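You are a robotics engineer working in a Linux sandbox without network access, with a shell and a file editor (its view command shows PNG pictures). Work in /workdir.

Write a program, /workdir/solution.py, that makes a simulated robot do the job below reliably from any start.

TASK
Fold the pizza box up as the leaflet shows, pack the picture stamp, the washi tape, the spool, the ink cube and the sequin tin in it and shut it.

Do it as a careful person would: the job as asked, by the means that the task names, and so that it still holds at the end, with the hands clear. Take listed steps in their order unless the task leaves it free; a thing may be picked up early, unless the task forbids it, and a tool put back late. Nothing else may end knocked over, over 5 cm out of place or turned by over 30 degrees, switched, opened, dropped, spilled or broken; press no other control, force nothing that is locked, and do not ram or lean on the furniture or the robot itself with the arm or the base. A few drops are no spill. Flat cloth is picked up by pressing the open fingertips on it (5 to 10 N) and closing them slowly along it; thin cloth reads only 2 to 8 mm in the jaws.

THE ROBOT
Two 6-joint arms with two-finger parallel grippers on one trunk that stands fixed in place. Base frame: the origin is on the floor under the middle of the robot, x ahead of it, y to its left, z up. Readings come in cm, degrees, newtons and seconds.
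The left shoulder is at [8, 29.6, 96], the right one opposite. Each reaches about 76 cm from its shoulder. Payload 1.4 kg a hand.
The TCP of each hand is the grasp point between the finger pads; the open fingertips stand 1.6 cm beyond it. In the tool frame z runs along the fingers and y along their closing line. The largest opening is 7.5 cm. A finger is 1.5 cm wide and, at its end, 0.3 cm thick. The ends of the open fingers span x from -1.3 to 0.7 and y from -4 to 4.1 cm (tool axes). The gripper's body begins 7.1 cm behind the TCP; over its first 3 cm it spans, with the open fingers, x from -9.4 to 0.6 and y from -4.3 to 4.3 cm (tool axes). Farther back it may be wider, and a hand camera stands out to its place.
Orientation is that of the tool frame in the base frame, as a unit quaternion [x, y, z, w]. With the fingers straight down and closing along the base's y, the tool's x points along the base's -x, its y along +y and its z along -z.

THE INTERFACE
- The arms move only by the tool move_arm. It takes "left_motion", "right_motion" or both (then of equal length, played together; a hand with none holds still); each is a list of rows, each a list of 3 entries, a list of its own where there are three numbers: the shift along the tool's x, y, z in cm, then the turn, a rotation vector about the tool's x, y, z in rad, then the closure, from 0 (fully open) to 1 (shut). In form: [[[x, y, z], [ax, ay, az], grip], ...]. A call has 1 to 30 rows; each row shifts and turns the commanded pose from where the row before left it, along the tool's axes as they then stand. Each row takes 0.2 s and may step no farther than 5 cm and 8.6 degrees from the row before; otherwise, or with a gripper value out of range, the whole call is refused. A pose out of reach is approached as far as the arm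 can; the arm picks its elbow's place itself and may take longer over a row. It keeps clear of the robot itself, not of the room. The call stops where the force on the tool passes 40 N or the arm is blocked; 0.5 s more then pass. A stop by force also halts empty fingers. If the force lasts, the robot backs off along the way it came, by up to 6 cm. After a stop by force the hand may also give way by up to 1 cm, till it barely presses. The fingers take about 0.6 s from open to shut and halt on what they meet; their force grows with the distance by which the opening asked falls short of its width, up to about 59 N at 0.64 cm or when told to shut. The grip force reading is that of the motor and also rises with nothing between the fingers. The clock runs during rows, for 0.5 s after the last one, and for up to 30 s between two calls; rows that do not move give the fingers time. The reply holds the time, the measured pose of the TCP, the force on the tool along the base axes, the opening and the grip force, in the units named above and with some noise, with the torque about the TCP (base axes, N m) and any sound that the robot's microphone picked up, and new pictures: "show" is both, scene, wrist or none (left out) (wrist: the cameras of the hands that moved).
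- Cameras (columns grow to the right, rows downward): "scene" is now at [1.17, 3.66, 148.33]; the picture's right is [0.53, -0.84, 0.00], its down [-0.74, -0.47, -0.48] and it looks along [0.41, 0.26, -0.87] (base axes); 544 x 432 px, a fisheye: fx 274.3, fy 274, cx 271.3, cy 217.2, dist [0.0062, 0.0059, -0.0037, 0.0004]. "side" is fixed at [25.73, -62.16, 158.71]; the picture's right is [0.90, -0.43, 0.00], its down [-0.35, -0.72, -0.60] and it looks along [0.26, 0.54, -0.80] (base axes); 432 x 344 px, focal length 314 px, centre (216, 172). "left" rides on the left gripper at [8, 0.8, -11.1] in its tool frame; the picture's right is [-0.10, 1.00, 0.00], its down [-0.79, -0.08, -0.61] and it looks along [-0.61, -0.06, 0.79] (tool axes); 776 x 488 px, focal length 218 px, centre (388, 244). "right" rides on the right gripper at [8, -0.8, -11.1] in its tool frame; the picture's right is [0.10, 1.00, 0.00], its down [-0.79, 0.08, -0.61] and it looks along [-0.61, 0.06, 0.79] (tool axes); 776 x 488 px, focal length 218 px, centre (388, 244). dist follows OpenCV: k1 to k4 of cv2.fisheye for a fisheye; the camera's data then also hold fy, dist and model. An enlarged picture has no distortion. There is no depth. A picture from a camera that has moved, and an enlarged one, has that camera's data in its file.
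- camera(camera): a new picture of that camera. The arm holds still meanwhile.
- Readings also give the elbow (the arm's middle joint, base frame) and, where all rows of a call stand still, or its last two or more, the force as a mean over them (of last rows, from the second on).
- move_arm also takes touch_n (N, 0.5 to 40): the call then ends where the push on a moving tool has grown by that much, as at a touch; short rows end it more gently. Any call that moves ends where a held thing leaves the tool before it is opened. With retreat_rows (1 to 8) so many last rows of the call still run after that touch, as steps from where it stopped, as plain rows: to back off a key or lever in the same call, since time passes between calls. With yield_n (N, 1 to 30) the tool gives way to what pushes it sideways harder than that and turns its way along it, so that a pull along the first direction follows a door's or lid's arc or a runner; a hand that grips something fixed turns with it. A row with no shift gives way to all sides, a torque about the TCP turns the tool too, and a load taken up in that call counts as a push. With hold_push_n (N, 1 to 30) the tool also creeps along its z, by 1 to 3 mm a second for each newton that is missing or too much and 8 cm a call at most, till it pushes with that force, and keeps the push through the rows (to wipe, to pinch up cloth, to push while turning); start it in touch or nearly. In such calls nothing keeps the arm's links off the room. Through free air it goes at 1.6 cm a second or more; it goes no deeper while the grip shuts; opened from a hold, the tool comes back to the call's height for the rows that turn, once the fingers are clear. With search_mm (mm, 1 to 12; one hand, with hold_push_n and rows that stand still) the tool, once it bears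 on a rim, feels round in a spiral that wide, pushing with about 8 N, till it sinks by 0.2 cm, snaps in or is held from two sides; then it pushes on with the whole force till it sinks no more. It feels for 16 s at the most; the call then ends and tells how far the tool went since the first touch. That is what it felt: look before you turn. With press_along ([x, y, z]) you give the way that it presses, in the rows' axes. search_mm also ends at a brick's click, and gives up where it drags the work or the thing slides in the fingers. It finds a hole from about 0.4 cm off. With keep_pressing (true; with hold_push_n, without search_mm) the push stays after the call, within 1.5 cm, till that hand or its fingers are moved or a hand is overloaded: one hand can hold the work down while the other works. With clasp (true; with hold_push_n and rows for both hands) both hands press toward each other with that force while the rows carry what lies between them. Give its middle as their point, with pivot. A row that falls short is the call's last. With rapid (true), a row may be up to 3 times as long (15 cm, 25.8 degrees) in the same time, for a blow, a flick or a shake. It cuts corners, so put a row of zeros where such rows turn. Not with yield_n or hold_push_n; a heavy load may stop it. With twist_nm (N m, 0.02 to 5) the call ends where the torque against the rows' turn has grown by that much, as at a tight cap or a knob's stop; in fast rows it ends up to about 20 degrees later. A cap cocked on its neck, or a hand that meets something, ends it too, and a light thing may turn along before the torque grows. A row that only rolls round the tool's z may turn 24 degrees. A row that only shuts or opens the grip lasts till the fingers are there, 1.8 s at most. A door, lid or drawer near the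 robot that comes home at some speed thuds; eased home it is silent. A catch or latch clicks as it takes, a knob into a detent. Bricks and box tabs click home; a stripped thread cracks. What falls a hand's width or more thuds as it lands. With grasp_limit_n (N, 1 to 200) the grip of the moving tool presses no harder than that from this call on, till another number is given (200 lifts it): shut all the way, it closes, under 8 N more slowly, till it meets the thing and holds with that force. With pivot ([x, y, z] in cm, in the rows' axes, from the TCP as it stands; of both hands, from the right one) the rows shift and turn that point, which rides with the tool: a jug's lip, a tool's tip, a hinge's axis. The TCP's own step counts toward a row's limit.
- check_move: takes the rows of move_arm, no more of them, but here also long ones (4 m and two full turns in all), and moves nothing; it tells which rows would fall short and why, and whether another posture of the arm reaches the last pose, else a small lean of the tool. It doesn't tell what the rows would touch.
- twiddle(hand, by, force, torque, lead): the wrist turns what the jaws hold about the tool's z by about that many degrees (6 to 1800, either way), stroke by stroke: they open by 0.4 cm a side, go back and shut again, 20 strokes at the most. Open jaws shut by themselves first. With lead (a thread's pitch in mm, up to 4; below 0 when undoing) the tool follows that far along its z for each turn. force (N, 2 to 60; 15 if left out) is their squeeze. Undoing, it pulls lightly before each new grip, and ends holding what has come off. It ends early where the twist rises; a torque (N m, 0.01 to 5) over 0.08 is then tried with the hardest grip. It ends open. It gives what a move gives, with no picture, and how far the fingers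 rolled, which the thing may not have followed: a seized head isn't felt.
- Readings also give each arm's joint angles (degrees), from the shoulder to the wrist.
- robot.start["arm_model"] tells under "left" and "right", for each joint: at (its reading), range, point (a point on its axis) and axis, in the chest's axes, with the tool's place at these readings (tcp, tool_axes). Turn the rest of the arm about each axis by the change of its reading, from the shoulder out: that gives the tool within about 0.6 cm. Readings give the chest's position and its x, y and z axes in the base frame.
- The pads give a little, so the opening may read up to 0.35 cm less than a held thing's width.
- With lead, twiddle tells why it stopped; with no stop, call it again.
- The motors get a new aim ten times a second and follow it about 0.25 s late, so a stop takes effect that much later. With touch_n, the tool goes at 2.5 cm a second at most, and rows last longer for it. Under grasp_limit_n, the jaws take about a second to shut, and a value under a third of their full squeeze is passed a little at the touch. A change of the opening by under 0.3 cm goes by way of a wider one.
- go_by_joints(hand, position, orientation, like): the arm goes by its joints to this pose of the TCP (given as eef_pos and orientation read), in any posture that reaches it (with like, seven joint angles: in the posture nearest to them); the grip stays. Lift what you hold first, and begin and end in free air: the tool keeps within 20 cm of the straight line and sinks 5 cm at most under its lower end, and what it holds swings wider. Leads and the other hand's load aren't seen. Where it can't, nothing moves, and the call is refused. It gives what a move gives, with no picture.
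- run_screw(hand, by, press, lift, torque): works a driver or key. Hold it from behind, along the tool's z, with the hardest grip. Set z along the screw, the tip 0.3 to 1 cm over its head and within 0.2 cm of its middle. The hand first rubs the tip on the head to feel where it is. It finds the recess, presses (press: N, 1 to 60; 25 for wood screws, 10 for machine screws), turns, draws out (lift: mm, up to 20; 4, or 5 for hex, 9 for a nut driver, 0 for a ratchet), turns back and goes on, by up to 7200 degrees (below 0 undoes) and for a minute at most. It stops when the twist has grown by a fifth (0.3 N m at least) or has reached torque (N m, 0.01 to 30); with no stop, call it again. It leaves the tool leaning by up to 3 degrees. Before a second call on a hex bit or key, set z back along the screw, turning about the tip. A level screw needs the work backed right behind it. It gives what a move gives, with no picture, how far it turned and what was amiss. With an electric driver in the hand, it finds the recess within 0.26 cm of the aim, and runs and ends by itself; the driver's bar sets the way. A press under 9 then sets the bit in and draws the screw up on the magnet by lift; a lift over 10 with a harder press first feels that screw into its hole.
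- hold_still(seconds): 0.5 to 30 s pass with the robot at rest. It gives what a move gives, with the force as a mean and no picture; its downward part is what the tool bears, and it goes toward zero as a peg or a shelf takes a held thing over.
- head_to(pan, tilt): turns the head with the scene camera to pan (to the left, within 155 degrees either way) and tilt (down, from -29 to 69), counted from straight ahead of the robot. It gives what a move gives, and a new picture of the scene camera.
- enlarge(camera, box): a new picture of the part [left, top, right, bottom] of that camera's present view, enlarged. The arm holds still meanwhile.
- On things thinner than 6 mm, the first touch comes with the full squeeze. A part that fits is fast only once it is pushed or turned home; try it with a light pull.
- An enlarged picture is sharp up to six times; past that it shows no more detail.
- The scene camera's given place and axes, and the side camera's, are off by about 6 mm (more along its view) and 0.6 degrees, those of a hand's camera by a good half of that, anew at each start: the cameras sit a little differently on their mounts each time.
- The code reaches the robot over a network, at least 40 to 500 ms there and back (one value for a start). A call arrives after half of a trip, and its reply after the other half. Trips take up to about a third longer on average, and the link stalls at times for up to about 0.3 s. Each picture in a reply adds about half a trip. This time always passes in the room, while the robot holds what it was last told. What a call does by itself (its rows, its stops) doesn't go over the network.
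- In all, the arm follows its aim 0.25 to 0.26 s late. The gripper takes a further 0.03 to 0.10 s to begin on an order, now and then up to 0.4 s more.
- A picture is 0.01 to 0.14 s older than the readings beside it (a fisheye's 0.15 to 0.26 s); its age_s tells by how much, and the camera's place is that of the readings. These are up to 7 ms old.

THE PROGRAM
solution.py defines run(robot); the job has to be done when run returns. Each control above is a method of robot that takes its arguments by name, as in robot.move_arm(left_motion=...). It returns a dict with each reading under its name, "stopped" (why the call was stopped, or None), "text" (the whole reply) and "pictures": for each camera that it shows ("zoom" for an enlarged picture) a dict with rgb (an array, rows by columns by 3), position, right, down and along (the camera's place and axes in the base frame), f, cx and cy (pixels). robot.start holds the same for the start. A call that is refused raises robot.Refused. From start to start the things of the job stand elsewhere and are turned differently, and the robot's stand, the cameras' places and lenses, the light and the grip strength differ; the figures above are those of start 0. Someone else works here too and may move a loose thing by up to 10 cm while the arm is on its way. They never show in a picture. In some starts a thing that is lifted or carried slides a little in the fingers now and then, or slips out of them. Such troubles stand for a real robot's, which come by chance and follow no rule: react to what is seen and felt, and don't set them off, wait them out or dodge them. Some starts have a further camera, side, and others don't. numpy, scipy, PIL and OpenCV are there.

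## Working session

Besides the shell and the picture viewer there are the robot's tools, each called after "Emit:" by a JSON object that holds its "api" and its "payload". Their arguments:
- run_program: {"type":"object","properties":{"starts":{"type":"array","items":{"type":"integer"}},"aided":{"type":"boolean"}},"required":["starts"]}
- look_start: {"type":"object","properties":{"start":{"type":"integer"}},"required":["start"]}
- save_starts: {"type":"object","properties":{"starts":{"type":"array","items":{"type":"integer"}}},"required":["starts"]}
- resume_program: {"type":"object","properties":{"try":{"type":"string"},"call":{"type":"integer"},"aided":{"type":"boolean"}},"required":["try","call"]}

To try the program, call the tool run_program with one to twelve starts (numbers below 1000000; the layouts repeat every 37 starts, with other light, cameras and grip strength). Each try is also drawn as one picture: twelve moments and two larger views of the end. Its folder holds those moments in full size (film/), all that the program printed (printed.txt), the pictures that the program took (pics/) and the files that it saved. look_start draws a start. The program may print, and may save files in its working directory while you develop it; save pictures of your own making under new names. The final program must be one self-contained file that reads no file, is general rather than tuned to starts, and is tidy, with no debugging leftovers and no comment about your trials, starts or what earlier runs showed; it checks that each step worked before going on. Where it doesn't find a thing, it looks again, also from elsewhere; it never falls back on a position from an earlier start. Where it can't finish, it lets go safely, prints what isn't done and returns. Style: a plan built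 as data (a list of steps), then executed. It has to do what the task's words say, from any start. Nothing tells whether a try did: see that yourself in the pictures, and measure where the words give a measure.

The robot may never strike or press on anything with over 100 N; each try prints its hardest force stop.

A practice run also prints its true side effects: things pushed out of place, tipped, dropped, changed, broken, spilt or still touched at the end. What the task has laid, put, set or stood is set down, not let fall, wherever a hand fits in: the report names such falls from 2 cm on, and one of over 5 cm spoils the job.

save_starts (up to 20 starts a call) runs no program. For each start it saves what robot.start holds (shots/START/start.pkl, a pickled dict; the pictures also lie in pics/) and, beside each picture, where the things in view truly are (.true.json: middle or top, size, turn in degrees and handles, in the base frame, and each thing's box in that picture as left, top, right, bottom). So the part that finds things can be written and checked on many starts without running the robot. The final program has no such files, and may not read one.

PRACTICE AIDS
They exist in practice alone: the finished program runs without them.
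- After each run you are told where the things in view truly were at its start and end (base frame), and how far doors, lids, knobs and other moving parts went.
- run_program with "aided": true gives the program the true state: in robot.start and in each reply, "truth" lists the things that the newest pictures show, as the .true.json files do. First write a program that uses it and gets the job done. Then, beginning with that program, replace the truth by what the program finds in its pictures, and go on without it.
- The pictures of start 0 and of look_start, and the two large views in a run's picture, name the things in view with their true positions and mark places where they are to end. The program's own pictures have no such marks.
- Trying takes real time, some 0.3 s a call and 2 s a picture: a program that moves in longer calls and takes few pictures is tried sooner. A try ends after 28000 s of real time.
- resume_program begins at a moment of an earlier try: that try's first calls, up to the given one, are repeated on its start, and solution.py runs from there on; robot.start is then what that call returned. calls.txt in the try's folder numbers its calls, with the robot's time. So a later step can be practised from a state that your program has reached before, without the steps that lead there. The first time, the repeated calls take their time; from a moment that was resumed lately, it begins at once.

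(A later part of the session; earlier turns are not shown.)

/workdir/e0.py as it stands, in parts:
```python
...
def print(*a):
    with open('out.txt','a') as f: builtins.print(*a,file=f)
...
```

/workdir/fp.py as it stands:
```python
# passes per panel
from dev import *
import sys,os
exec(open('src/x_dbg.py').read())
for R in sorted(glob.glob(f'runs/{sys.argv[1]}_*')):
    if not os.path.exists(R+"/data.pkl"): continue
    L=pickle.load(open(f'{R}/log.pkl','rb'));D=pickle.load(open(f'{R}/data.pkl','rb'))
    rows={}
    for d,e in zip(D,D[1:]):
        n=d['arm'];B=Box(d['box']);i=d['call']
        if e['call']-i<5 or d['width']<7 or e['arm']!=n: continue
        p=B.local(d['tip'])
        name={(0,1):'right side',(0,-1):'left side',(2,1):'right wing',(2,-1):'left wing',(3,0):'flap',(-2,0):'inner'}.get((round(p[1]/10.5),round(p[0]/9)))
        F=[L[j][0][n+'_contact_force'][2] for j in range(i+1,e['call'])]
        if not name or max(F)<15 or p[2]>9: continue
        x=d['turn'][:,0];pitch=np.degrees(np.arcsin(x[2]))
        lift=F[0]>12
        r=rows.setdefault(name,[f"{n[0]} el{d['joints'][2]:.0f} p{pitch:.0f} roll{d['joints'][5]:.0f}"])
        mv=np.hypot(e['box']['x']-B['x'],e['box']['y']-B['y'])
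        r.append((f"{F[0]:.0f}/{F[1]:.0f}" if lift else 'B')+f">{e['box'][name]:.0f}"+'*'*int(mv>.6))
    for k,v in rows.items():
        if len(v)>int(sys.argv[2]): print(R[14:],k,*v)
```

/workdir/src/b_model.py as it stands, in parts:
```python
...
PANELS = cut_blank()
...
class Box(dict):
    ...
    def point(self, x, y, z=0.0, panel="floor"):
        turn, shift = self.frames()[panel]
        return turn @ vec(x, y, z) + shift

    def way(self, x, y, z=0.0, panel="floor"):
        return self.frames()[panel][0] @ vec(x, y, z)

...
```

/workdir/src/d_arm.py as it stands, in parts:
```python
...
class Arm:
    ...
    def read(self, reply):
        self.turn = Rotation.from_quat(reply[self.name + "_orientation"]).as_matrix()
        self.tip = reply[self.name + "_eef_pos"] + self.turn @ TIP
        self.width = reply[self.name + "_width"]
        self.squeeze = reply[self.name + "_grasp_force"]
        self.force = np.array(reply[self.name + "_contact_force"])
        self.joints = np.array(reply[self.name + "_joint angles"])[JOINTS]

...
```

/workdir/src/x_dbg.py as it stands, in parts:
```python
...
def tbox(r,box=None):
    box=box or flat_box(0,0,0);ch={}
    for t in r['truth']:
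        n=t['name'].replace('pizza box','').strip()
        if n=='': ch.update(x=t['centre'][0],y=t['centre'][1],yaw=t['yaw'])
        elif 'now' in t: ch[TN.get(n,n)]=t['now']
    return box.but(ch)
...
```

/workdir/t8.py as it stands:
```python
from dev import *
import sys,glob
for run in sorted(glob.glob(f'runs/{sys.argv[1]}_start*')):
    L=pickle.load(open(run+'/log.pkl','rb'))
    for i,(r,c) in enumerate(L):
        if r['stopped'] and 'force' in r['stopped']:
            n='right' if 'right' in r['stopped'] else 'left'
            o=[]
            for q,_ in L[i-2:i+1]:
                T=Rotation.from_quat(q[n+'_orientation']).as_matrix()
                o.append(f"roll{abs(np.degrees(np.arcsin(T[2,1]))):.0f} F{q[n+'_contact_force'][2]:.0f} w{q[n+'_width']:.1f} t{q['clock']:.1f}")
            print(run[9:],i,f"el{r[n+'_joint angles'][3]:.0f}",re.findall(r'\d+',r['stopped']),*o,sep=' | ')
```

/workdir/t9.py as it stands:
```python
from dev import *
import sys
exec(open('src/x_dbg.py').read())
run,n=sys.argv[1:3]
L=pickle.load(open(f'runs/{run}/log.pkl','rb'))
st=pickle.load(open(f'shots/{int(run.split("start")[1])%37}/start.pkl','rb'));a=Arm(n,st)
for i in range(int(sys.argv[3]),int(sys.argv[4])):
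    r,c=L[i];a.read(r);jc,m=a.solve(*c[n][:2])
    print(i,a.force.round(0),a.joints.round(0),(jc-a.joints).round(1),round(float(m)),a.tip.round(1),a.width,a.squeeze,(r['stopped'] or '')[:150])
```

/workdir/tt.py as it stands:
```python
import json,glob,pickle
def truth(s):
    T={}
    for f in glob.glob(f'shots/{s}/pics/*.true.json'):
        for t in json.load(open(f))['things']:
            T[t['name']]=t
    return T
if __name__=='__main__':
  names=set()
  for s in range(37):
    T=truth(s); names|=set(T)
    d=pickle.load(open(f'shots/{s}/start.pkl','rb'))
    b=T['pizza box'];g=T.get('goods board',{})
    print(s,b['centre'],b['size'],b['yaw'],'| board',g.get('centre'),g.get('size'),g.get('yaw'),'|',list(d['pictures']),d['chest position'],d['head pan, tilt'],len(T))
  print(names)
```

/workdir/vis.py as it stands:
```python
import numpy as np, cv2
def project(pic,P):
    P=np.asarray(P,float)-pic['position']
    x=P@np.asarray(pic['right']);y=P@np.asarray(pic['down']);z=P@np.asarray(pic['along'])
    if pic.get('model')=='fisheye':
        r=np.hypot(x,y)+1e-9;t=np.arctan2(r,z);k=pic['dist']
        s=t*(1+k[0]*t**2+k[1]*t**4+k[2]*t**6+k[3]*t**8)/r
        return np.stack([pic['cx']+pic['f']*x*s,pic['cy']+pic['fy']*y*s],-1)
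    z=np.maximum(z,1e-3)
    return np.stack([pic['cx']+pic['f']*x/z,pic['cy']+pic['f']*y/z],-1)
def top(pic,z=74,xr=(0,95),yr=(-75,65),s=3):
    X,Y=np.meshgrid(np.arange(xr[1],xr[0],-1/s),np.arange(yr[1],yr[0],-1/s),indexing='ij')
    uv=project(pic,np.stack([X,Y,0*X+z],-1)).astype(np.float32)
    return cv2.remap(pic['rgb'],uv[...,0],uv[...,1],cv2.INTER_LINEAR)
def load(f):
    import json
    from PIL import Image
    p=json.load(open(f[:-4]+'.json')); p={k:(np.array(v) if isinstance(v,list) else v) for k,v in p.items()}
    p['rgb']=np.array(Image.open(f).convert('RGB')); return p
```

Emit:
{"api": "run_program", "payload": {"starts": [23,10,34,5,9,20], "aided": true}}

```text
start 23: the program ran to its end; ended at 158 s after 83 calls; force stops 0; side effects: none; picture: runs/097_start23/film.png
truly, at the start (base frame, cm): pizza box middle [46.3, -16.4, 74.1], turned -15.0 degrees; picture stamp middle [50.3, 31.0, 75.9], turned -68.0 degrees; pizza box inside top [46.3, -16.2, 74.3], turned -15.0 degrees; washi tape middle [59.1, 33.7, 75.7], turned -74.0 degrees; spool middle [56.7, 25.3, 76.3], turned -74.0 degrees; ink cube middle [47.6, 22.5, 75.8], turned -83.0 degrees; sequin tin middle [41.5, 28.4, 75.9], turned -74.0 degrees; pizza box left back ear middle [38.8, -2.9, 74.1], turned to 0.0 degrees (shut 90.0, open 0.0); pizza box left side middle [35.9, -13.7, 74.1], turned to -0.0 degrees (shut 90.0, open 0.0); pizza box left lid wing middle [42.5, 7.6, 74.1], turned to 0.0 degrees (shut 90.0, open 0.0); pizza box back wall middle [49.1, -5.5, 74.1], turned to -0.0 degrees (shut 90.0, open 0.0); goods board middle [51.3, 27.7, 74.4], turned -74.0 degrees; pizza box left front ear middle [33.1, -24.6, 74.1], turned to -0.0 degrees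 (shut 90.0, open 0.0); pizza box lid middle [51.8, 4.8, 74.1], turned to 0.0 degrees (shut 90.0, open 0.0); pizza box lid flap middle [54.4, 14.7, 74.1], turned to 0.0 degrees (shut 90.0, open 0.0); pizza box front wall middle [43.5, -27.3, 74.1], turned to -0.0 degrees (shut 90.0, open 0.0)
truly, at the end (base frame, cm): pizza box middle [42.9, -15.0, 74.1], turned -18.0 degrees; picture stamp middle [50.3, 31.4, 75.9], turned -69.0 degrees; pizza box inside top [43.0, -14.8, 74.3], turned -18.0 degrees; washi tape middle [59.1, 34.0, 75.7], turned -75.0 degrees; spool middle [56.6, 25.7, 76.3], turned -75.0 degrees; ink cube middle [47.4, 22.9, 75.8], turned -84.0 degrees; sequin tin middle [41.4, 28.9, 75.9], turned -75.0 degrees; pizza box inner wall middle [37.7, -31.1, 74.2], turned to -0.0 degrees (shut 90.0, open 0.0); pizza box wall top middle [38.6, -28.4, 74.2], turned to -0.0 degrees (shut 90.0, open 0.0); pizza box right front ear middle [47.7, -28.3, 76.7], turned to -1.1 degrees (shut 90.0, open 0.0); pizza box front wall middle [39.5, -25.7, 74.2], turned to 0.1 degrees (shut 90.0, open 0.0); pizza box left front ear middle [29.3, -22.4, 74.2], turned to 0.1 degrees (shut 90.0, open 0.0); goods board middle [51.1, 28.2, 74.4], turned -75.0 degrees; pizza box right side middle [51.1, -17.6, 76.7], turned to 79.9 degrees (shut 90.0, open 0.0); pizza box left side middle [32.7, -11.7, 74.2], turned to 0.2 degrees (shut 90.0, open 0.0); pizza box left lid wing middle [40.6, 9.2, 74.2], turned to -0.0 degrees (shut 90.0, open 0.0)
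truly, parts that move: pizza box left back ear turns from 90 (shut) to 0 (open) degrees: 0 at the start, 0 to 0 on the way, 0 at the end; pizza box left side turns from 90 (shut) to 0 (open) degrees: -0 at the start, -0 to 0.2 on the way, 0.2 at the end; pizza box left lid wing turns from 90 (shut) to 0 (open) degrees: 0 at the start, 0 to 0 on the way, -0 at the end; pizza box back wall turns from 90 (shut) to 0 (open) degrees: -0 at the start, -0 to 0.1 on the way, 0 at the end; pizza box left front ear turns from 90 (shut) to 0 (open) degrees: -0 at the start, -0 to 0.2 on the way, 0.1 at the end; pizza box lid turns from 90 (shut) to 0 (open) degrees: 0 at the start, 0 to 0 on the way, 0 at the end; pizza box lid flap turns from 90 (shut) to 0 (open) degrees: 0 at the start, 0 to 0 on the way, 0 at the end; pizza box front wall turns from 90 (shut) to 0 (open) degrees: -0 at the start, -0 to 0.4 on the way, 0.1 at the end

start 10: the program ran to its end; ended at 480 s after 263 calls; force stops 0; side effects: none; picture: runs/097_start10/film.png
truly, at the start (base frame, cm): pizza box middle [50.9, -28.9, 74.1], turned 172.0 degrees; picture stamp middle [54.2, 4.0, 75.9], turned 106.0 degrees; pizza box inside top [50.8, -29.1, 74.3], turned 172.0 degrees; washi tape middle [45.2, 2.1, 75.7], turned 100.0 degrees; spool middle [48.4, 10.2, 76.3], turned 100.0 degrees; ink cube middle [57.8, 12.1, 75.8], turned 91.0 degrees; sequin tin middle [63.3, 5.6, 75.9], turned 100.0 degrees; goods board middle [53.6, 7.3, 74.4], turned 100.0 degrees; pizza box right front ear middle [41.8, -16.3, 74.1], turned to -0.0 degrees (shut 90.0, open 0.0); pizza box right side middle [40.3, -27.5, 74.1], turned to -0.0 degrees (shut 90.0, open 0.0); pizza box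 front wall middle [52.4, -17.8, 74.1], turned to -0.0 degrees (shut 90.0, open 0.0); pizza box wall top middle [52.8, -15.0, 74.1], turned to -0.0 degrees (shut 90.0, open 0.0); pizza box inner wall middle [53.2, -12.1, 74.1], turned to -0.0 degrees (shut 90.0, open 0.0); pizza box right back ear middle [38.7, -38.5, 74.1], turned to 0.0 degrees (shut 90.0, open 0.0); pizza box back wall middle [49.3, -40.1, 74.1], turned to -0.0 degrees (shut 90.0, open 0.0); pizza box left front ear middle [63.0, -19.3, 74.1], turned to -0.0 degrees (shut 90.0, open 0.0)
truly, at the end (base frame, cm): pizza box middle [41.3, -28.5, 74.2], turned -161.0 degrees; picture stamp middle [54.2, 4.0, 75.9], turned 106.0 degrees; pizza box inside top [41.3, -28.6, 74.3], turned -161.0 degrees; washi tape middle [45.2, 2.1, 75.7], turned 100.0 degrees; spool middle [48.4, 10.2, 76.3], turned 100.0 degrees; ink cube middle [57.8, 12.1, 75.8], turned 91.0 degrees; sequin tin middle [63.3, 5.6, 75.9], turned 100.0 degrees; pizza box right back ear middle [36.8, -41.9, 76.6], turned to -0.8 degrees (shut 90.0, open 0.0); pizza box right side middle [33.1, -31.3, 76.7], turned to 79.2 degrees (shut 90.0, open 0.0); pizza box right lid wing middle [41.5, -52.0, 76.1], turned to 92.1 degrees (shut 90.0, open 0.0); pizza box back wall middle [45.0, -39.1, 74.2], turned to -0.0 degrees (shut 90.0, open 0.0); pizza box right front ear middle [29.4, -20.7, 76.6], turned to -0.7 degrees (shut 90.0, open 0.0); pizza box lid middle [48.5, -49.2, 74.1], turned to 0.0 degrees (shut 90.0, open 0.0); pizza box left back ear middle [53.6, -36.0, 76.5], turned to 0.2 degrees (shut 90.0, open 0.0); pizza box left side middle [49.9, -25.5, 76.5], turned to 68.1 degrees (shut 90.0, open 0.0); pizza box left lid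 wing middle [55.8, -47.0, 76.1], turned to 94.6 degrees (shut 90.0, open 0.0)
truly, parts that move: pizza box right front ear turns from 90 (shut) to 0 (open) degrees: -0 at the start, -3.7 to -0 on the way, -0.7 at the end; pizza box right side turns from 90 (shut) to 0 (open) degrees: -0 at the start, -0 to 136.3 on the way, 79.2 at the end; pizza box front wall turns from 90 (shut) to 0 (open) degrees: -0 at the start, -0 to 0.4 on the way, 0.4 at the end; pizza box wall top turns from 90 (shut) to 0 (open) degrees: -0 at the start, -0.1 to -0 on the way, -0.1 at the end; pizza box inner wall turns from 90 (shut) to 0 (open) degrees: -0 at the start, -0 to -0 on the way, -0 at the end; pizza box right back ear turns from 90 (shut) to 0 (open) degrees: 0 at the start, -3.6 to 0 on the way, -0.8 at the end; pizza box back wall turns from 90 (shut) to 0 (open) degrees: -0 at the start, -0.2 to 0.2 on the way, -0 at the end; pizza box left front ear turns from 90 (shut) to 0 (open) degrees: -0 at the start, -0 to 0.2 on the way, 0.1 at the end

start 34: the program ran to its end; ended at 555 s after 325 calls; force stops 1, the hardest at 40 N; side effects: none; picture: runs/097_start34/film.png
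truly, at the start (base frame, cm): pizza box middle [36.9, -29.0, 74.1], turned -170.0 degrees; picture stamp middle [34.0, 11.2, 75.9], turned -19.0 degrees; pizza box inside top [37.0, -29.2, 74.3], turned -170.0 degrees; washi tape middle [37.7, 19.7, 75.7], turned -25.0 degrees; spool middle [42.5, 12.4, 76.3], turned -25.0 degrees; ink cube middle [38.7, 3.6, 75.8], turned -34.0 degrees; sequin tin middle [30.2, 2.9, 75.9], turned -25.0 degrees; pizza box wall top middle [34.6, -15.1, 74.1], turned to -0.0 degrees (shut 90.0, open 0.0); pizza box inner wall middle [34.1, -12.3, 74.1], turned to -0.0 degrees (shut 90.0, open 0.0); pizza box right front ear middle [24.5, -19.7, 74.1], turned to -0.0 degrees (shut 90.0, open 0.0); pizza box front wall middle [35.1, -18.0, 74.1], turned to -0.0 degrees (shut 90.0, open 0.0); pizza box right side middle [26.4, -30.8, 74.1], turned to -0.0 degrees (shut 90.0, open 0.0); pizza box left front ear middle [45.6, -16.2, 74.1], turned to -0.0 degrees (shut 90.0, open 0.0); pizza box left side middle [47.5, -27.2, 74.1], turned to -0.0 degrees (shut 90.0, open 0.0); goods board middle [37.1, 9.8, 74.4], turned -25.0 degrees; pizza box right back ear middle [28.3, -41.8, 74.1], turned to 0.0 degrees (shut 90.0, open 0.0)
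truly, at the end (base frame, cm): pizza box middle [32.9, -27.2, 74.2], turned -169.0 degrees; picture stamp middle [34.0, 11.2, 75.9], turned -19.0 degrees; pizza box inside top [32.9, -27.4, 74.3], turned -169.0 degrees; washi tape middle [37.7, 19.7, 75.7], turned -25.0 degrees; spool middle [42.5, 12.4, 76.3], turned -25.0 degrees; ink cube middle [38.7, 3.6, 75.8], turned -34.0 degrees; sequin tin middle [30.2, 2.9, 75.9], turned -25.0 degrees; pizza box right back ear middle [26.4, -39.8, 76.6], turned to -0.9 degrees (shut 90.0, open 0.0); pizza box right lid wing middle [29.5, -50.5, 76.1], turned to 91.7 degrees (shut 90.0, open 0.0); pizza box back wall middle [35.0, -38.2, 74.2], turned to -0.0 degrees (shut 90.0, open 0.0); pizza box left back ear middle [43.5, -36.6, 76.6], turned to -0.7 degrees (shut 90.0, open 0.0); pizza box lid middle [36.9, -48.7, 74.1], turned to 0.0 degrees (shut 90.0, open 0.0); pizza box left lid wing middle [44.7, -47.6, 76.1], turned to 86.7 degrees (shut 90.0, open 0.0); pizza box right side middle [24.4, -28.8, 76.7], turned to 77.8 degrees (shut 90.0, open 0.0); pizza box lid flap middle [38.6, -57.6, 76.1], turned to 65.8 degrees (shut 90.0, open 0.0); pizza box left side middle [41.4, -25.6, 76.7], turned to 78.1 degrees (shut 90.0, open 0.0)
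truly, parts that move: pizza box wall top turns from 90 (shut) to 0 (open) degrees: -0 at the start, -0.1 to -0 on the way, -0.1 at the end; pizza box inner wall turns from 90 (shut) to 0 (open) degrees: -0 at the start, -0 to -0 on the way, -0 at the end; pizza box right front ear turns from 90 (shut) to 0 (open) degrees: -0 at the start, -1.5 to -0 on the way, -0.9 at the end; pizza box front wall turns from 90 (shut) to 0 (open) degrees: -0 at the start, -0 to 0.5 on the way, 0.1 at the end; pizza box right side turns from 90 (shut) to 0 (open) degrees: -0 at the start, -0 to 135.1 on the way, 77.8 at the end; pizza box left front ear turns from 90 (shut) to 0 (open) degrees: -0 at the start, -0.8 to 0.2 on the way, -0.8 at the end; pizza box left side turns from 90 (shut) to 0 (open) degrees: -0 at the start, -0 to 134.6 on the way, 78.1 at the end; pizza box right back ear turns from 90 (shut) to 0 (open) degrees: 0 at the start, -1.5 to 0.1 on the way, -0.9 at the end

start 5: the program ran to its end; ended at 687 s after 350 calls; force stops 2, the hardest at 43 N; side effects: none; picture: runs/097_start5/film.png
truly, at the start (base frame, cm): pizza box middle [55.2, -31.3, 74.1], turned 144.0 degrees; picture stamp middle [58.1, 21.3, 75.9], turned 61.0 degrees; pizza box inside top [55.1, -31.5, 74.3], turned 144.0 degrees; washi tape middle [50.4, 26.4, 75.7], turned 55.0 degrees; spool middle [58.4, 29.9, 76.3], turned 55.0 degrees; ink cube middle [66.4, 24.6, 75.8], turned 46.0 degrees; sequin tin middle [65.7, 16.1, 75.9], turned 55.0 degrees; pizza box right side middle [46.5, -25.1, 74.1], turned to 0.0 degrees (shut 90.0, open 0.0); pizza box right back ear middle [40.0, -34.2, 74.1], turned to 0.0 degrees (shut 90.0, open 0.0); pizza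 box right front ear middle [53.1, -16.0, 74.1], turned to -0.0 degrees (shut 90.0, open 0.0); pizza box right lid wing middle [34.4, -43.8, 74.1], turned to 0.0 degrees (shut 90.0, open 0.0); pizza box back wall middle [48.7, -40.5, 74.1], turned to -0.0 degrees (shut 90.0, open 0.0); pizza box front wall middle [61.8, -22.2, 74.1], turned to -0.0 degrees (shut 90.0, open 0.0); pizza box wall top middle [63.5, -19.9, 74.1], turned to -0.0 degrees (shut 90.0, open 0.0); pizza box inner wall middle [65.2, -17.6, 74.1], turned to 0.0 degrees (shut 90.0, open 0.0); pizza box lid middle [42.4, -49.1, 74.1], turned to -0.0 degrees (shut 90.0, open 0.0)
truly, at the end (base frame, cm): pizza box middle [46.8, -16.0, 74.2], turned -158.0 degrees; picture stamp middle [58.1, 21.3, 75.9], turned 61.0 degrees; pizza box inside top [46.9, -16.2, 74.3], turned -158.0 degrees; washi tape middle [50.4, 26.4, 75.7], turned 55.0 degrees; spool middle [58.4, 29.9, 76.3], turned 55.0 degrees; ink cube middle [66.4, 24.6, 75.8], turned 46.0 degrees; sequin tin middle [65.7, 16.1, 75.9], turned 55.0 degrees; pizza box right back ear middle [42.8, -29.7, 76.6], turned to 0.6 degrees (shut 90.0, open 0.0); pizza box right lid wing middle [48.1, -39.5, 76.1], turned to 89.8 degrees (shut 90.0, open 0.0); pizza box right side middle [38.6, -19.4, 76.6], turned to 72.2 degrees (shut 90.0, open 0.0); pizza box lid middle [55.1, -36.3, 74.1], turned to 0.0 degrees (shut 90.0, open 0.0); pizza box back wall middle [51.1, -26.4, 74.2], turned to -0.1 degrees (shut 90.0, open 0.0); pizza box lid flap middle [58.5, -44.6, 76.1], turned to 67.4 degrees (shut 90.0, open 0.0); pizza box left lid wing middle [62.1, -33.8, 76.1], turned to 97.2 degrees (shut 90.0, open 0.0); pizza box right front ear middle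 [34.3, -9.0, 76.6], turned to 0.1 degrees (shut 90.0, open 0.0); pizza box left back ear middle [59.1, -23.1, 76.7], turned to -0.9 degrees (shut 90.0, open 0.0)
truly, parts that move: pizza box right side turns from 90 (shut) to 0 (open) degrees: 0 at the start, -0.2 to 122.9 on the way, 72.2 at the end; pizza box right back ear turns from 90 (shut) to 0 (open) degrees: 0 at the start, 0 to 0.9 on the way, 0.6 at the end; pizza box right front ear turns from 90 (shut) to 0 (open) degrees: -0 at the start, -0 to 0.2 on the way, 0.1 at the end; pizza box right lid wing turns from 90 (shut) to 0 (open) degrees: 0 at the start, 0 to 150.6 on the way, 89.8 at the end; pizza box back wall turns from 90 (shut) to 0 (open) degrees: -0 at the start, -0.6 to 0.3 on the way, -0.1 at the end; pizza box front wall turns from 90 (shut) to 0 (open) degrees: -0 at the start, -0 to 0.4 on the way, 0.2 at the end; pizza box wall top turns from 90 (shut) to 0 (open) degrees: -0 at the start, -0.1 to -0 on the way, -0 at the end; pizza box inner wall turns from 90 (shut) to 0 (open) degrees: 0 at the start, 0 to 0 on the way, -0 at the end

start 9: the program ran to its end; ended at 787 s after 408 calls; force stops 7, the hardest at 73 N; side effects: none; picture: runs/097_start9/film.png
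truly, at the start (base frame, cm): pizza box middle [45.2, -19.1, 74.1], turned 172.0 degrees; picture stamp middle [51.9, 18.2, 75.9], turned 163.0 degrees; pizza box inside top [45.2, -19.2, 74.3], turned 172.0 degrees; washi tape middle [48.5, 9.7, 75.7], turned 157.0 degrees; spool middle [43.5, 16.8, 76.3], turned 157.0 degrees; ink cube middle [47.1, 25.7, 75.8], turned 148.0 degrees; sequin tin middle [55.6, 26.7, 75.9], turned 157.0 degrees; pizza box right front ear middle [36.2, -6.4, 74.1], turned to -0.0 degrees (shut 90.0, open 0.0); pizza box right side middle [34.6, -17.5, 74.1], turned to -0.0 degrees (shut 90.0, open 0.0); pizza box front wall middle [46.8, -7.9, 74.1], turned to -0.0 degrees (shut 90.0, open 0.0); pizza box wall top middle [47.2, -5.1, 74.1], turned to -0.0 degrees (shut 90.0, open 0.0); pizza box inner wall middle [47.6, -2.3, 74.1], turned to -0.0 degrees (shut 90.0, open 0.0); pizza box right back ear middle [33.0, -28.6, 74.1], turned to 0.0 degrees (shut 90.0, open 0.0); pizza box back wall middle [43.6, -30.2, 74.1], turned to -0.0 degrees (shut 90.0, open 0.0); pizza box left front ear middle [57.4, -9.5, 74.1], turned to -0.0 degrees (shut 90.0, open 0.0); pizza box left side middle [55.8, -20.6, 74.1], turned to -0.0 degrees (shut 90.0, open 0.0)
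truly, at the end (base frame, cm): pizza box middle [43.5, -19.6, 74.2], turned -142.0 degrees; picture stamp middle [51.9, 18.2, 75.9], turned 163.0 degrees; pizza box inside top [43.6, -19.8, 74.3], turned -142.0 degrees; washi tape middle [48.5, 9.7, 75.7], turned 157.0 degrees; spool middle [43.5, 16.8, 76.3], turned 157.0 degrees; ink cube middle [47.1, 25.7, 75.8], turned 148.0 degrees; sequin tin middle [55.6, 26.7, 75.9], turned 157.0 degrees; pizza box right back ear middle [43.3, -34.1, 76.5], turned to -0.1 degrees (shut 90.0, open 0.0); pizza box right side middle [36.4, -25.3, 76.5], turned to 67.8 degrees (shut 90.0, open 0.0); pizza box right lid wing middle [51.6, -41.6, 76.1], turned to 100.6 degrees (shut 90.0, open 0.0); pizza box right front ear middle [29.4, -16.5, 76.5], turned to -0.1 degrees (shut 90.0, open 0.0); pizza box back wall middle [50.5, -28.4, 74.2], turned to -0.0 degrees (shut 90.0, open 0.0); pizza box lid middle [57.1, -36.8, 74.1], turned to 0.0 degrees (shut 90.0, open 0.0); goods board middle [48.8, 19.5, 74.4], turned 157.0 degrees; pizza box left back ear middle [57.5, -22.8, 76.6], turned to -0.1 degrees (shut 90.0, open 0.0); pizza box front wall middle [36.6, -10.8, 74.2], turned to -0.0 degrees (shut 90.0, open 0.0)
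truly, parts that move: pizza box right front ear turns from 90 (shut) to 0 (open) degrees: -0 at the start, -7.4 to 0.3 on the way, -0.1 at the end; pizza box right side turns from 90 (shut) to 0 (open) degrees: -0 at the start, -0 to 138.2 on the way, 67.8 at the end; pizza box front wall turns from 90 (shut) to 0 (open) degrees: -0 at the start, -0 to 0.7 on the way, -0 at the end; pizza box wall top turns from 90 (shut) to 0 (open) degrees: -0 at the start, -0.1 to 0.1 on the way, 0.1 at the end; pizza box inner wall turns from 90 (shut) to 0 (open) degrees: -0 at the start, -0.1 to -0 on the way, -0 at the end; pizza box right back ear turns from 90 (shut) to 0 (open) degrees: 0 at the start, -7.4 to 0 on the way, -0.1 at the end; pizza box back wall turns from 90 (shut) to 0 (open) degrees: -0 at the start, -0.5 to 0.4 on the way, -0 at the end; pizza box left front ear turns from 90 (shut) to 0 (open) degrees: -0 at the start, -0.3 to -0 on the way, -0.2 at the end

start 20: the program ran to its end; ended at 674 s after 374 calls; force stops 4, the hardest at 46 N; side effects: none; picture: runs/097_start20/film.png
truly, at the start (base frame, cm): pizza box middle [34.8, -14.8, 74.1], turned -173.0 degrees; picture stamp middle [42.5, 23.1, 75.9], turned -117.0 degrees; pizza box inside top [34.8, -15.0, 74.3], turned -173.0 degrees; washi tape middle [50.3, 18.2, 75.7], turned -123.0 degrees; spool middle [42.4, 14.5, 76.3], turned -123.0 degrees; ink cube middle [34.2, 19.6, 75.8], turned -132.0 degrees; sequin tin middle [34.8, 28.1, 75.9], turned -123.0 degrees; goods board middle [40.6, 20.2, 74.4], turned -123.0 degrees; pizza box right front ear middle [22.8, -4.9, 74.1], turned to -0.0 degrees (shut 90.0, open 0.0); pizza box front wall middle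 [33.4, -3.7, 74.1], turned to -0.0 degrees (shut 90.0, open 0.0); pizza box wall top middle [33.1, -0.8, 74.1], turned to -0.0 degrees (shut 90.0, open 0.0); pizza box right side middle [24.1, -16.1, 74.1], turned to -0.0 degrees (shut 90.0, open 0.0); pizza box inner wall middle [32.7, 2.0, 74.1], turned to -0.0 degrees (shut 90.0, open 0.0); pizza box left front ear middle [44.1, -2.4, 74.1], turned to -0.0 degrees (shut 90.0, open 0.0); pizza box left side middle [45.4, -13.5, 74.1], turned to -0.0 degrees (shut 90.0, open 0.0); pizza box right back ear middle [25.5, -27.2, 74.1], turned to 0.0 degrees (shut 90.0, open 0.0)
truly, at the end (base frame, cm): pizza box middle [36.6, -10.4, 74.1], turned 173.0 degrees; picture stamp middle [42.5, 23.3, 75.9], turned -117.0 degrees; pizza box inside top [36.6, -10.6, 74.3], turned 173.0 degrees; washi tape middle [50.4, 18.4, 75.7], turned -123.0 degrees; spool middle [42.5, 14.7, 76.3], turned -123.0 degrees; ink cube middle [34.3, 19.7, 75.8], turned -131.0 degrees; sequin tin middle [34.7, 28.2, 75.9], turned -122.0 degrees; pizza box lid flap middle [32.8, -41.0, 76.1], turned to 69.8 degrees (shut 90.0, open 0.0); pizza box right lid wing middle [26.2, -31.6, 76.1], turned to 88.7 degrees (shut 90.0, open 0.0); pizza box left lid wing middle [41.6, -33.5, 76.1], turned to 86.8 degrees (shut 90.0, open 0.0); pizza box lid middle [33.9, -32.2, 74.1], turned to -0.0 degrees (shut 90.0, open 0.0); pizza box right back ear middle [26.6, -20.4, 76.6], turned to -0.9 degrees (shut 90.0, open 0.0); pizza box left back ear middle [44.1, -22.6, 76.6], turned to 0.0 degrees (shut 90.0, open 0.0); pizza box back wall middle [35.2, -21.5, 74.1], turned to -0.0 degrees (shut 90.0, open 0.0); goods board middle [40.7, 20.4, 74.4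], turned -122.0 degrees; pizza box right side middle [28.0, -9.3, 76.7], turned to 78.8 degrees (shut 90.0, open 0.0)
truly, parts that move: pizza box right front ear turns from 90 (shut) to 0 (open) degrees: -0 at the start, -2.6 to 0.3 on the way, -1.1 at the end; pizza box front wall turns from 90 (shut) to 0 (open) degrees: -0 at the start, -0 to 0.5 on the way, 0.2 at the end; pizza box wall top turns from 90 (shut) to 0 (open) degrees: -0 at the start, -0.1 to -0 on the way, -0.1 at the end; pizza box right side turns from 90 (shut) to 0 (open) degrees: -0 at the start, -0 to 135.7 on the way, 78.8 at the end; pizza box inner wall turns from 90 (shut) to 0 (open) degrees: -0 at the start, -0.1 to -0 on the way, -0.1 at the end; pizza box left front ear turns from 90 (shut) to 0 (open) degrees: -0 at the start, -0.2 to -0 on the way, -0.2 at the end; pizza box left side turns from 90 (shut) to 0 (open) degrees: -0 at the start, -0 to 128.9 on the way, 70.8 at the end; pizza box right back ear turns from 90 (shut) to 0 (open) degrees: 0 at the start, -2.6 to 0.2 on the way, -0.9 at the end
```

```bash
cd /workdir; N=$(ls -dt runs/*|head -1|cut -c6-8); echo $N; python3 fp.py $N 1 | cut -c1-200; grep -h -E "^stopped|Error" runs/${N}_*/out.txt | cut -c1-100
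```

```text
097
10 right side r el114 p0 roll93 B>12 26/20>22* 26/21>29 25/21>40 27/18>80
10 left side r el70 p-1 roll68 B>12 23/26>24 23/26>33 23/26>69
10 right wing r el91 p-15 roll33 B>19 28/24>38 27/21>96
10 left wing r el59 p-28 roll50 B>7 27/27>21 26/28>50 28/37>95
10 flap r el57 p-29 roll-54 B>13 28/27>24* 28/27>58
20 left side r el84 p-1 roll-70 B>7 23/27>12* 26/25>16* 25/26>25* 26/27>47 24/29>73
20 right side r el131 p-1 roll-52 B>9 26/20>15* 22/28>24* 26/21>25* 25/15>37 24/15>80
20 right wing r el123 p0 roll60 B>11 25/21>23 25/21>35 24/20>88
20 left wing r el91 p-0 roll-97 B>14 25/27>24* 27/25>27 27/25>32 28/28>65 28/22>64 29/22>65 24/26>88
20 flap r el114 p-2 roll-20 B>13 26/27>21* 27/27>35* 27/23>69
23 right side r el61 p-28 roll-66 B>11 28/27>18* 25/27>26* 24/25>37 24/27>80
34 right side r el136 p0 roll59 B>11* 26/22>22* 24/28>35 26/22>80
34 left side r el81 p1 roll79 B>12 23/26>19* 25/22>21 20/23>21* 22/24>22* 23/22>27* 24/24>36* 25/28>80*
34 left wing r el65 p0 roll48 B>14 23/21>27* 22/22>88
34 right wing r el102 p1 roll30 B>-1 B>2 B>16 18/25>34 23/20>93
34 flap r el56 p4 roll-48 B>17 22/20>29* 21/21>65
5 right side r el106 p-28 roll-54 B>1 B>2* B>11* 26/24>17 28/25>23 27/22>33 26/22>72
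5 left side r el59 p-28 roll-64 B>10* 24/26>23 23/26>28* 24/26>50 23/29>80
5 left wing r el70 p-0 roll-82 B>15 25/25>27* 21/21>71* 21/27>99
5 right wing r el98 p-27 roll47 B>18 29/23>33 25/22>91
5 flap r el60 p-27 roll-44 B>14 29/26>28* 24/26>67
9 left side r el65 p4 roll104 B>12 26/26>17 22/26>21* 25/26>29* 23/25>35* 25/23>75
9 right side r el95 p-4 roll-28 B>12 25/24>19* 23/24>22* 20/20>23* 26/18>32* 24/19>55 23/25>81
9 left wing r el88 p-3 roll-75 B>13 25/27>26* 23/27>33*
9 right wing r el108 p-25 roll57 B>1 B>1 B>13* 26/16>15* 28/19>22 28/16>24* 27/20>31* 28/20>33* 27/20>40* 27/17>66* 20/17>99*
stopped, as the left side cannot be reached; not done: stand the sides up, stand the wings up, stand
stopped, as the flap cannot be reached; not done: stand the flap up
```

```bash
cd /workdir && cat > fv.py <<'EOF'
# per-variant stats of Fold passes
from dev import *
import sys
exec(open('src/x_dbg.py').read())
S={}
for R in sorted(glob.glob(f'runs/{sys.argv[1]}_*')):
    L=pickle.load(open(f'{R}/log.pkl','rb'));B=None;Bs=[]
    for r,c in L: B=tbox(r,B);Bs.append(B)
    for l in open(R+'/out.txt'):
        if l[0]!='V': continue
        w=l.split();i,j=map(int,w[-2:]);n=w[-3];var=tuple(w[-5:-3]);name=' '.join(w[1:-5])
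        a0=Bs[i][name];mx=max(b[name] for b in Bs[i:j]);_,at,out,_=PANELS[name];cr=(Bs[i].point(*at)-Bs[j-1].point(*at))@Bs[i].way(*out)
        st=any(L[k][0]['stopped'] for k in range(i,j))
        kind='B' if a0<5 else 'L' if a0<29 else 'O'
        S.setdefault((kind,name[-4:]=='side',var),[]).append(f"{mx-a0:.0f}/{cr:.1f}"+'!'*st)
for k in sorted(S):
    if k[0]!='B': print(*k,*S[k])
EOF
python3 fv.py 097; grep '^V' runs/097_start34/out.txt | sed -n 6,9p; grep '^V' runs/097_start20/out.txt | sed -n 2,3p; python3 t8.py 097
```

```text
L False ('0.3', '12') 38/1.2 42/1.0 40/0.9 38/1.9! 38/1.8 48/2.1 40/2.3 26/2.2
L False ('0.3', '9') 51/0.0 70/-0.1 80/-0.4 52/0.0 33/0.3 45/1.1 118/0.8 47/0.5 87/0.4 47/1.9 38/7.9!
L False ('0.45', '12') 37/0.8 43/2.7! 48/0.1 88/0.3 40/1.3 25/3.7
L False ('0.45', '9') 93/0.9 37/1.4 33/2.3
L True ('0.3', '12') 40/0.8 32/0.7 33/1.3! 34/1.3 38/0.8 37/2.0 32/1.9 28/0.1 23/0.9!
L True ('0.3', '9') 41/0.0 40/0.2 29/1.0 45/-0.1 44/0.6 44/-0.2 29/0.4! 38/0.4 40/0.5 29/0.5 24/1.3
L True ('0.45', '12') 47/0.2 33/0.9 32/1.5 25/2.6 40/0.1 36/2.0 34/1.1 47/1.5
L True ('0.45', '9') 60/-0.1 34/1.0 33/1.4 24/2.3 33/1.2 31/0.9
O False ('0.3', '12') 9/0.6! 93/0.0 119/-0.1 35/6.1
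O False ('0.3', '9') 3/0.5! 39/3.4
O False ('0.45', '12') 119/0.0 108/0.0 114/0.0 82/0.0 86/0.0 120/0.6 78/1.3!
O False ('0.45', '9') 80/0.4 118/0.0 102/2.3
O True ('0.3', '12') 81/0.4 84/0.4 42/1.0 82/0.0
O True ('0.3', '9') 44/1.7 91/0.0
O True ('0.45', '12') 46/0.1 97/0.1 98/0.1 99/0.0 97/1.1
O True ('0.45', '9') 94/0.0 83/0.2 88/0.1 63/0.4 66/0.0
V left side 0.3 12 right 70 78
V left side 0.3 9 right 79 85
V left side 0.45 12 right 87 95
V left side 0.45 9 right 97 105
V left side 0.3 12 right 23 31
V left side 0.3 9 right 32 40
start20 | 117 | el97 | ['1', '40'] | roll17 F21 w5.9 t244.2 | roll25 F16 w5.3 t245.9 | roll27 F0 w4.8 t246.6
start20 | 214 | el137 | ['5', '40'] | roll15 F25 w6.2 t441.7 | roll23 F24 w5.8 t443.3 | roll34 F3 w4.0 t445.8
start20 | 261 | el130 | ['2', '44'] | roll1 F1 w7.5 t543.5 | roll12 F28 w7.4 t545.8 | roll19 F22 w6.9 t547.1
start20 | 267 | el134 | ['1', '46'] | roll1 F1 w7.5 t552.4 | roll11 F29 w7.4 t554.6 | roll21 F22 w7.3 t556.1
start34 | 83 | el122 | ['5', '40'] | roll3 F22 w6.4 t166.6 | roll10 F23 w6.2 t168.5 | roll18 F10 w5.8 t170.0
start5 | 14 | el107 | ['9', '43'] | roll7 F-2 w7.5 t41.9 | roll7 F2 w7.5 t44.3 | roll1 F5 w7.5 t47.9
start5 | 178 | el125 | ['1', '40'] | roll20 F25 w6.2 t402.5 | roll28 F17 w5.0 t404.5 | roll30 F4 w4.3 t405.4
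start9 | 108 | el77 | ['5', '40'] | roll9 F24 w6.5 t246.0 | roll17 F23 w6.2 t248.1 | roll27 F3 w5.4 t250.3
start9 | 208 | el110 | ['9', '41'] | roll6 F16 w7.5 t479.0 | roll6 F13 w7.5 t480.0 | roll5 F19 w7.5 t482.7
start9 | 218 | el108 | ['2', '40'] | roll6 F12 w7.5 t492.8 | roll4 F33 w7.5 t495.1 | roll6 F17 w7.0 t496.2
start9 | 251 | el26 | ['2', '40'] | roll20 F14 w5.6 t550.8 | roll25 F16 w3.5 t552.7 | roll19 F4 w3.5 t553.9
start9 | 252 | el25 | ['1', '40'] | roll25 F16 w3.5 t552.7 | roll19 F4 w3.5 t553.9 | roll19 F-3 w7.5 t555.6
start9 | 328 | el23 | ['6', '40'] | roll11 F21 w3.1 t733.4 | roll19 F19 w2.9 t735.7 | roll18 F14 w2.9 t737.7
start9 | 329 | el13 | ['1', '73'] | roll19 F19 w2.9 t735.7 | roll18 F14 w2.9 t737.7 | roll48 F3 w7.2 t739.8
```

```bash
cd /workdir && python3 fl.py 097_start34 right 69 106 "left side"; python3 fl.py 097_start20 right 22 41 "left side"; grep -B3 -A3 -E ' (251|328) ' runs/097_start9/out.txt | cut -c1-110; python3 t9.py 097_start9 right 243 254;python3 t9.py 097_start9 right 321 331
```

```text
70 el82: [N23 H2 r-1 i2.2 w6.8/11 a13][N26 H5 r7 i2.5 w6.7/14 a24][N24 H4 r15 i2.5 w6.5/13 a36][N21 H3 r23 i2.4 w6.3/9 a47][N18 H5 r30 i1.6 w5.6/2 a50 b0.5][N16 H5 r30 i0.3 w4.7/6 a42 b1.3][N0 H-4 r0 i-0.6 w7.5/0 a23 b2.0]
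79 el90: [N25 H3 r-1 i2.4 w6.7/8 a24][N22 H2 r7 i2.6 w6.4/12 a36][N23 H4 r14 i2.8 w6.2/9 a47][N10 H-3 r21 i1.5 w5.8/2 a52!][N-2 H1 r20 i2.7 w7.5/0 a24 b0.4]
87 el90: [N20 H4 r-1 i2.3 w6.7/10 a24][N23 H4 r6 i2.7 w6.5/10 a36][N23 H5 r14 i2.8 w6.3/8 a48][N14 H3 r22 i0.9 w4.9/3 a48 b1.3][N22 H4 r29 i0.6 w4.7/14 a47 b1.7][N22 H3 r29 i0.7 w4.7/15 a47 b1.7][N2 H-7 r-0 i-0.8 w7.5/0 a26 b2.6]
96 el94: 
97 el94: [N22 H3 r-1 i2.4 w6.7/9 a26][N24 H5 r6 i2.7 w6.5/8 a38][N24 H5 r14 i2.7 w6.2/10 a50][N12 H6 r22 i0.4 w4.5/5 a47 b1.5][N22 H6 r30 i0.7 w4.7/10 a50 b1.5][N21 H4 r30 i0.6 w4.7/11 a50 b1.6][N1 H-5 r0 i-0.5 w7.5/0 a26 b2.3]

23 el84: [N23 H3 r-1 i2.3 w6.8/16 a7][N27 H6 r6 i2.6 w6.8/10 a18][N27 H3 r14 i2.8 w6.6/13 a30][N26 H-0 r23 i2.3 w6.1/8 a39][N14 H2 r31 i0.8 w4.8/4 a37 b0.7][N17 H3 r32 i0.9 w4.8/4 a38 b0.7][N2 H-6 r-0 i0.4 w7.5/0 a17 b0.7]
32 el86: [N26 H2 r-1 i2.1 w6.6/3 a17][N25 H4 r7 i2.3 w6.4/10 a28][N27 H4 r14 i2.5 w6.3/11 a39][N23 H2 r23 i1.7 w5.6/6 a44 b0.4][N18 H0 r31 i0.7 w4.7/2 a45 b0.9][N21 H2 r31 i0.8 w4.7/3 a45 b0.9][N1 H-6 r-0 i0.2 w7.5/0 a21 b1.0]
243 [ 5. -2. -2.] [-21.  36. 107.  20. 110.  57.] [-0.1 -0.1  0.4 -0.4 -0.5 -0.2] 40 [ 44.1 -47.6  75.5] 7.44 0.1 
244 [-4.  0.  1.] [-20.  34. 103.  27. 110.  57.] [-0.1  0.5 -0.1 -0.2 -0.3 -0. ] 45 [ 45.2 -47.3  78.7] 7.44 0.1 
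245 [-4. -0. -1.] [-18.  36.  99.  28. 110.  56.] [-0.1  0.4  0.  -0.4 -0.3 -0.1] 49 [ 47.2 -46.6  78.6] 7.44 0.0 
246 [-3.  2. 28.] [-18.  43.  99.  23. 109.  56.] [ 0.2  1.6  1.1  0.8 -1.7 -0.8] 48 [ 47.2 -46.3  74.1] 6.93 15.1 
247 [-6. -0. 19.] [-16.  48.  88.  35. 114.  57.] [ 0.1  1.5  0.2 -1.5 -2.5  0. ] 55 [ 47.7 -46.2  74.8] 6.75 7.4 
248 [-8.  1. 16.] [-15.  54.  75.  49. 117.  59.] [ 0.3  1.   0.4 -4.1 -3.4  0.3] 43 [ 47.9 -46.1  75.1] 6.26 7.9 
249 [-8. -0. 14.] [-13.  63.  59.  64. 121.  61.] [ 0.3  1.5 -0.8 -5.1 -4.4  0.7] 29 [ 48.  -46.   75.2] 5.64 5.7 
250 [-18.   1.  16.] [-12.  77.  33.  79. 124.  58.] [ 0.2  1.5 -0.3 -0.9 -4.3  3.5] 4 [ 50.3 -46.4  75.4] 3.55 0.1 
251 [ 4. -0.  4.] [-11.  79.  26.  76. 126.  59.] [ 0.2  9.3  nan  nan -7.5  5.4] -60 [ 54.  -47.4  75.9] 3.51 0.1 stopped in row 2 (right hand): the force on the tool passed its limit at 40 N (the readings are from after the stop); the commanded pose is now the me
252 [-1.  1. -3.] [-11.  80.  25.  75. 128.  58.] [-0.7 -0.9 -1.2  3.3 -1.7  1. ] -5 [ 54.6 -47.5  75.9] 7.49 0.0 stopped in row 1 (right hand): the force on the tool passed its limit at 40 N (the readings are from after the stop); the commanded pose is now the me
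253 [ 6. -2. -2.] [-19.  37.  98.  28. 109.  56.] [ 0.2 -0.3  0.3 -0.7  0.1 -0. ] 49 [ 47.1 -46.6  78.1] 7.49 0.1 
321 [-5.  1.  0.] [-10.  38.  91.  32. 109.  54.] [ 0.1  0.4 -0.2  0.1  0.5  0.1] 56 [ 51.9 -40.7  81.1] 7.51 0.0 
322 [-0. -1. -2.] [ -8.  37.  97.  27. 109.  53.] [ 0.2  0.  -0.   0.1  0.3 -0.1] 51 [ 50.9 -38.8  79.3] 7.51 0.0 
323 [ 2. -1. -2.] [ -8.  37.  97.  27. 109.  53.] [ 0.1 -0.2  0.1 -0.1  0.1 -0.4] 51 [ 50.9 -38.8  79.3] 7.51 0.1 
324 [-6. -2. 27.] [ -7.  44.  98.  20. 109.  52.] [ 0.1  1.6  0.9  2.2 -1.6 -0.9] 49 [ 50.7 -38.3  74. ] 6.75 0.1 
325 [-3. -1. 17.] [ -5.  48.  87.  30. 112.  54.] [ 0.1  1.2  0.4  1.  -1.9 -0.8] 57 [ 52.5 -37.6  74.6] 3.36 11.2 
326 [-8. -2. 21.] [ -3.  58.  68.  49. 118.  56.] [ 0.5  1.3  0.5 -7.1 -5.9  1.8] 40 [ 52.8 -37.3  74.5] 3.1 2.9 
327 [-8. -2. 19.] [ -1.  68.  51.  64. 121.  58.] [ 0.6  1.4  0.1 -7.8 -5.8  2.5] 22 [ 53.  -37.2  74.5] 2.87 1.4 
328 [-11.   0.  14.] [  0.  80.  23.  75. 128.  55.] [ 0.1  7.9  nan  nan -9.1  4.8] -60 [ 57.6 -37.9  77. ] 2.86 0.4 stopped in row 6 (right hand): the force on the tool passed its limit at 40 N (the readings are from after the stop); the commanded pose is now the me
329 [-16.  16.   3.] [  5.  97.  13.  81. 170.  52.] [ -4.3 -15.9   5.3  -2.4 -42.8   3.5] -10 [ 55.3 -43.4  77.1] 7.22 0.0 stopped in row 1 (right hand): the force on the tool passed its limit at 73 N (the readings are from after the stop); the commanded pose is now the me
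330 [ 6. -1. -1.] [ -8.  36.  96.  27. 107.  53.] [ 0.8  0.8 -0.2  0.4  1.9 -0.2] 52 [ 51.4 -38.7  80.1] 7.48 0.1 
```

```bash
cd /workdir && grep -A3 'done: roll' runs/096_start34/out.txt | cut -c1-100; grep '^V right wing' runs/097_start34/out.txt | head -3;  grep '^V right wing' runs/097_start9/out.txt | head -3
```

```text
done: roll the inner wall into its slots
 L68 c468/382 t951 r m0.9 Rwing 3
 L70 c490/402 t989 r m0.9 Rwing 6
 L71 c502/413 t1010 r m0.9 Rwing 3
V right wing 0.45 12 right 188 198
V right wing 0.45 9 right 200 210
V right wing 0.3 12 right 211 221
V right wing 0.3 9 right 203 210
V right wing 0.45 12 right 212 220
V right wing 0.45 9 right 222 234
```

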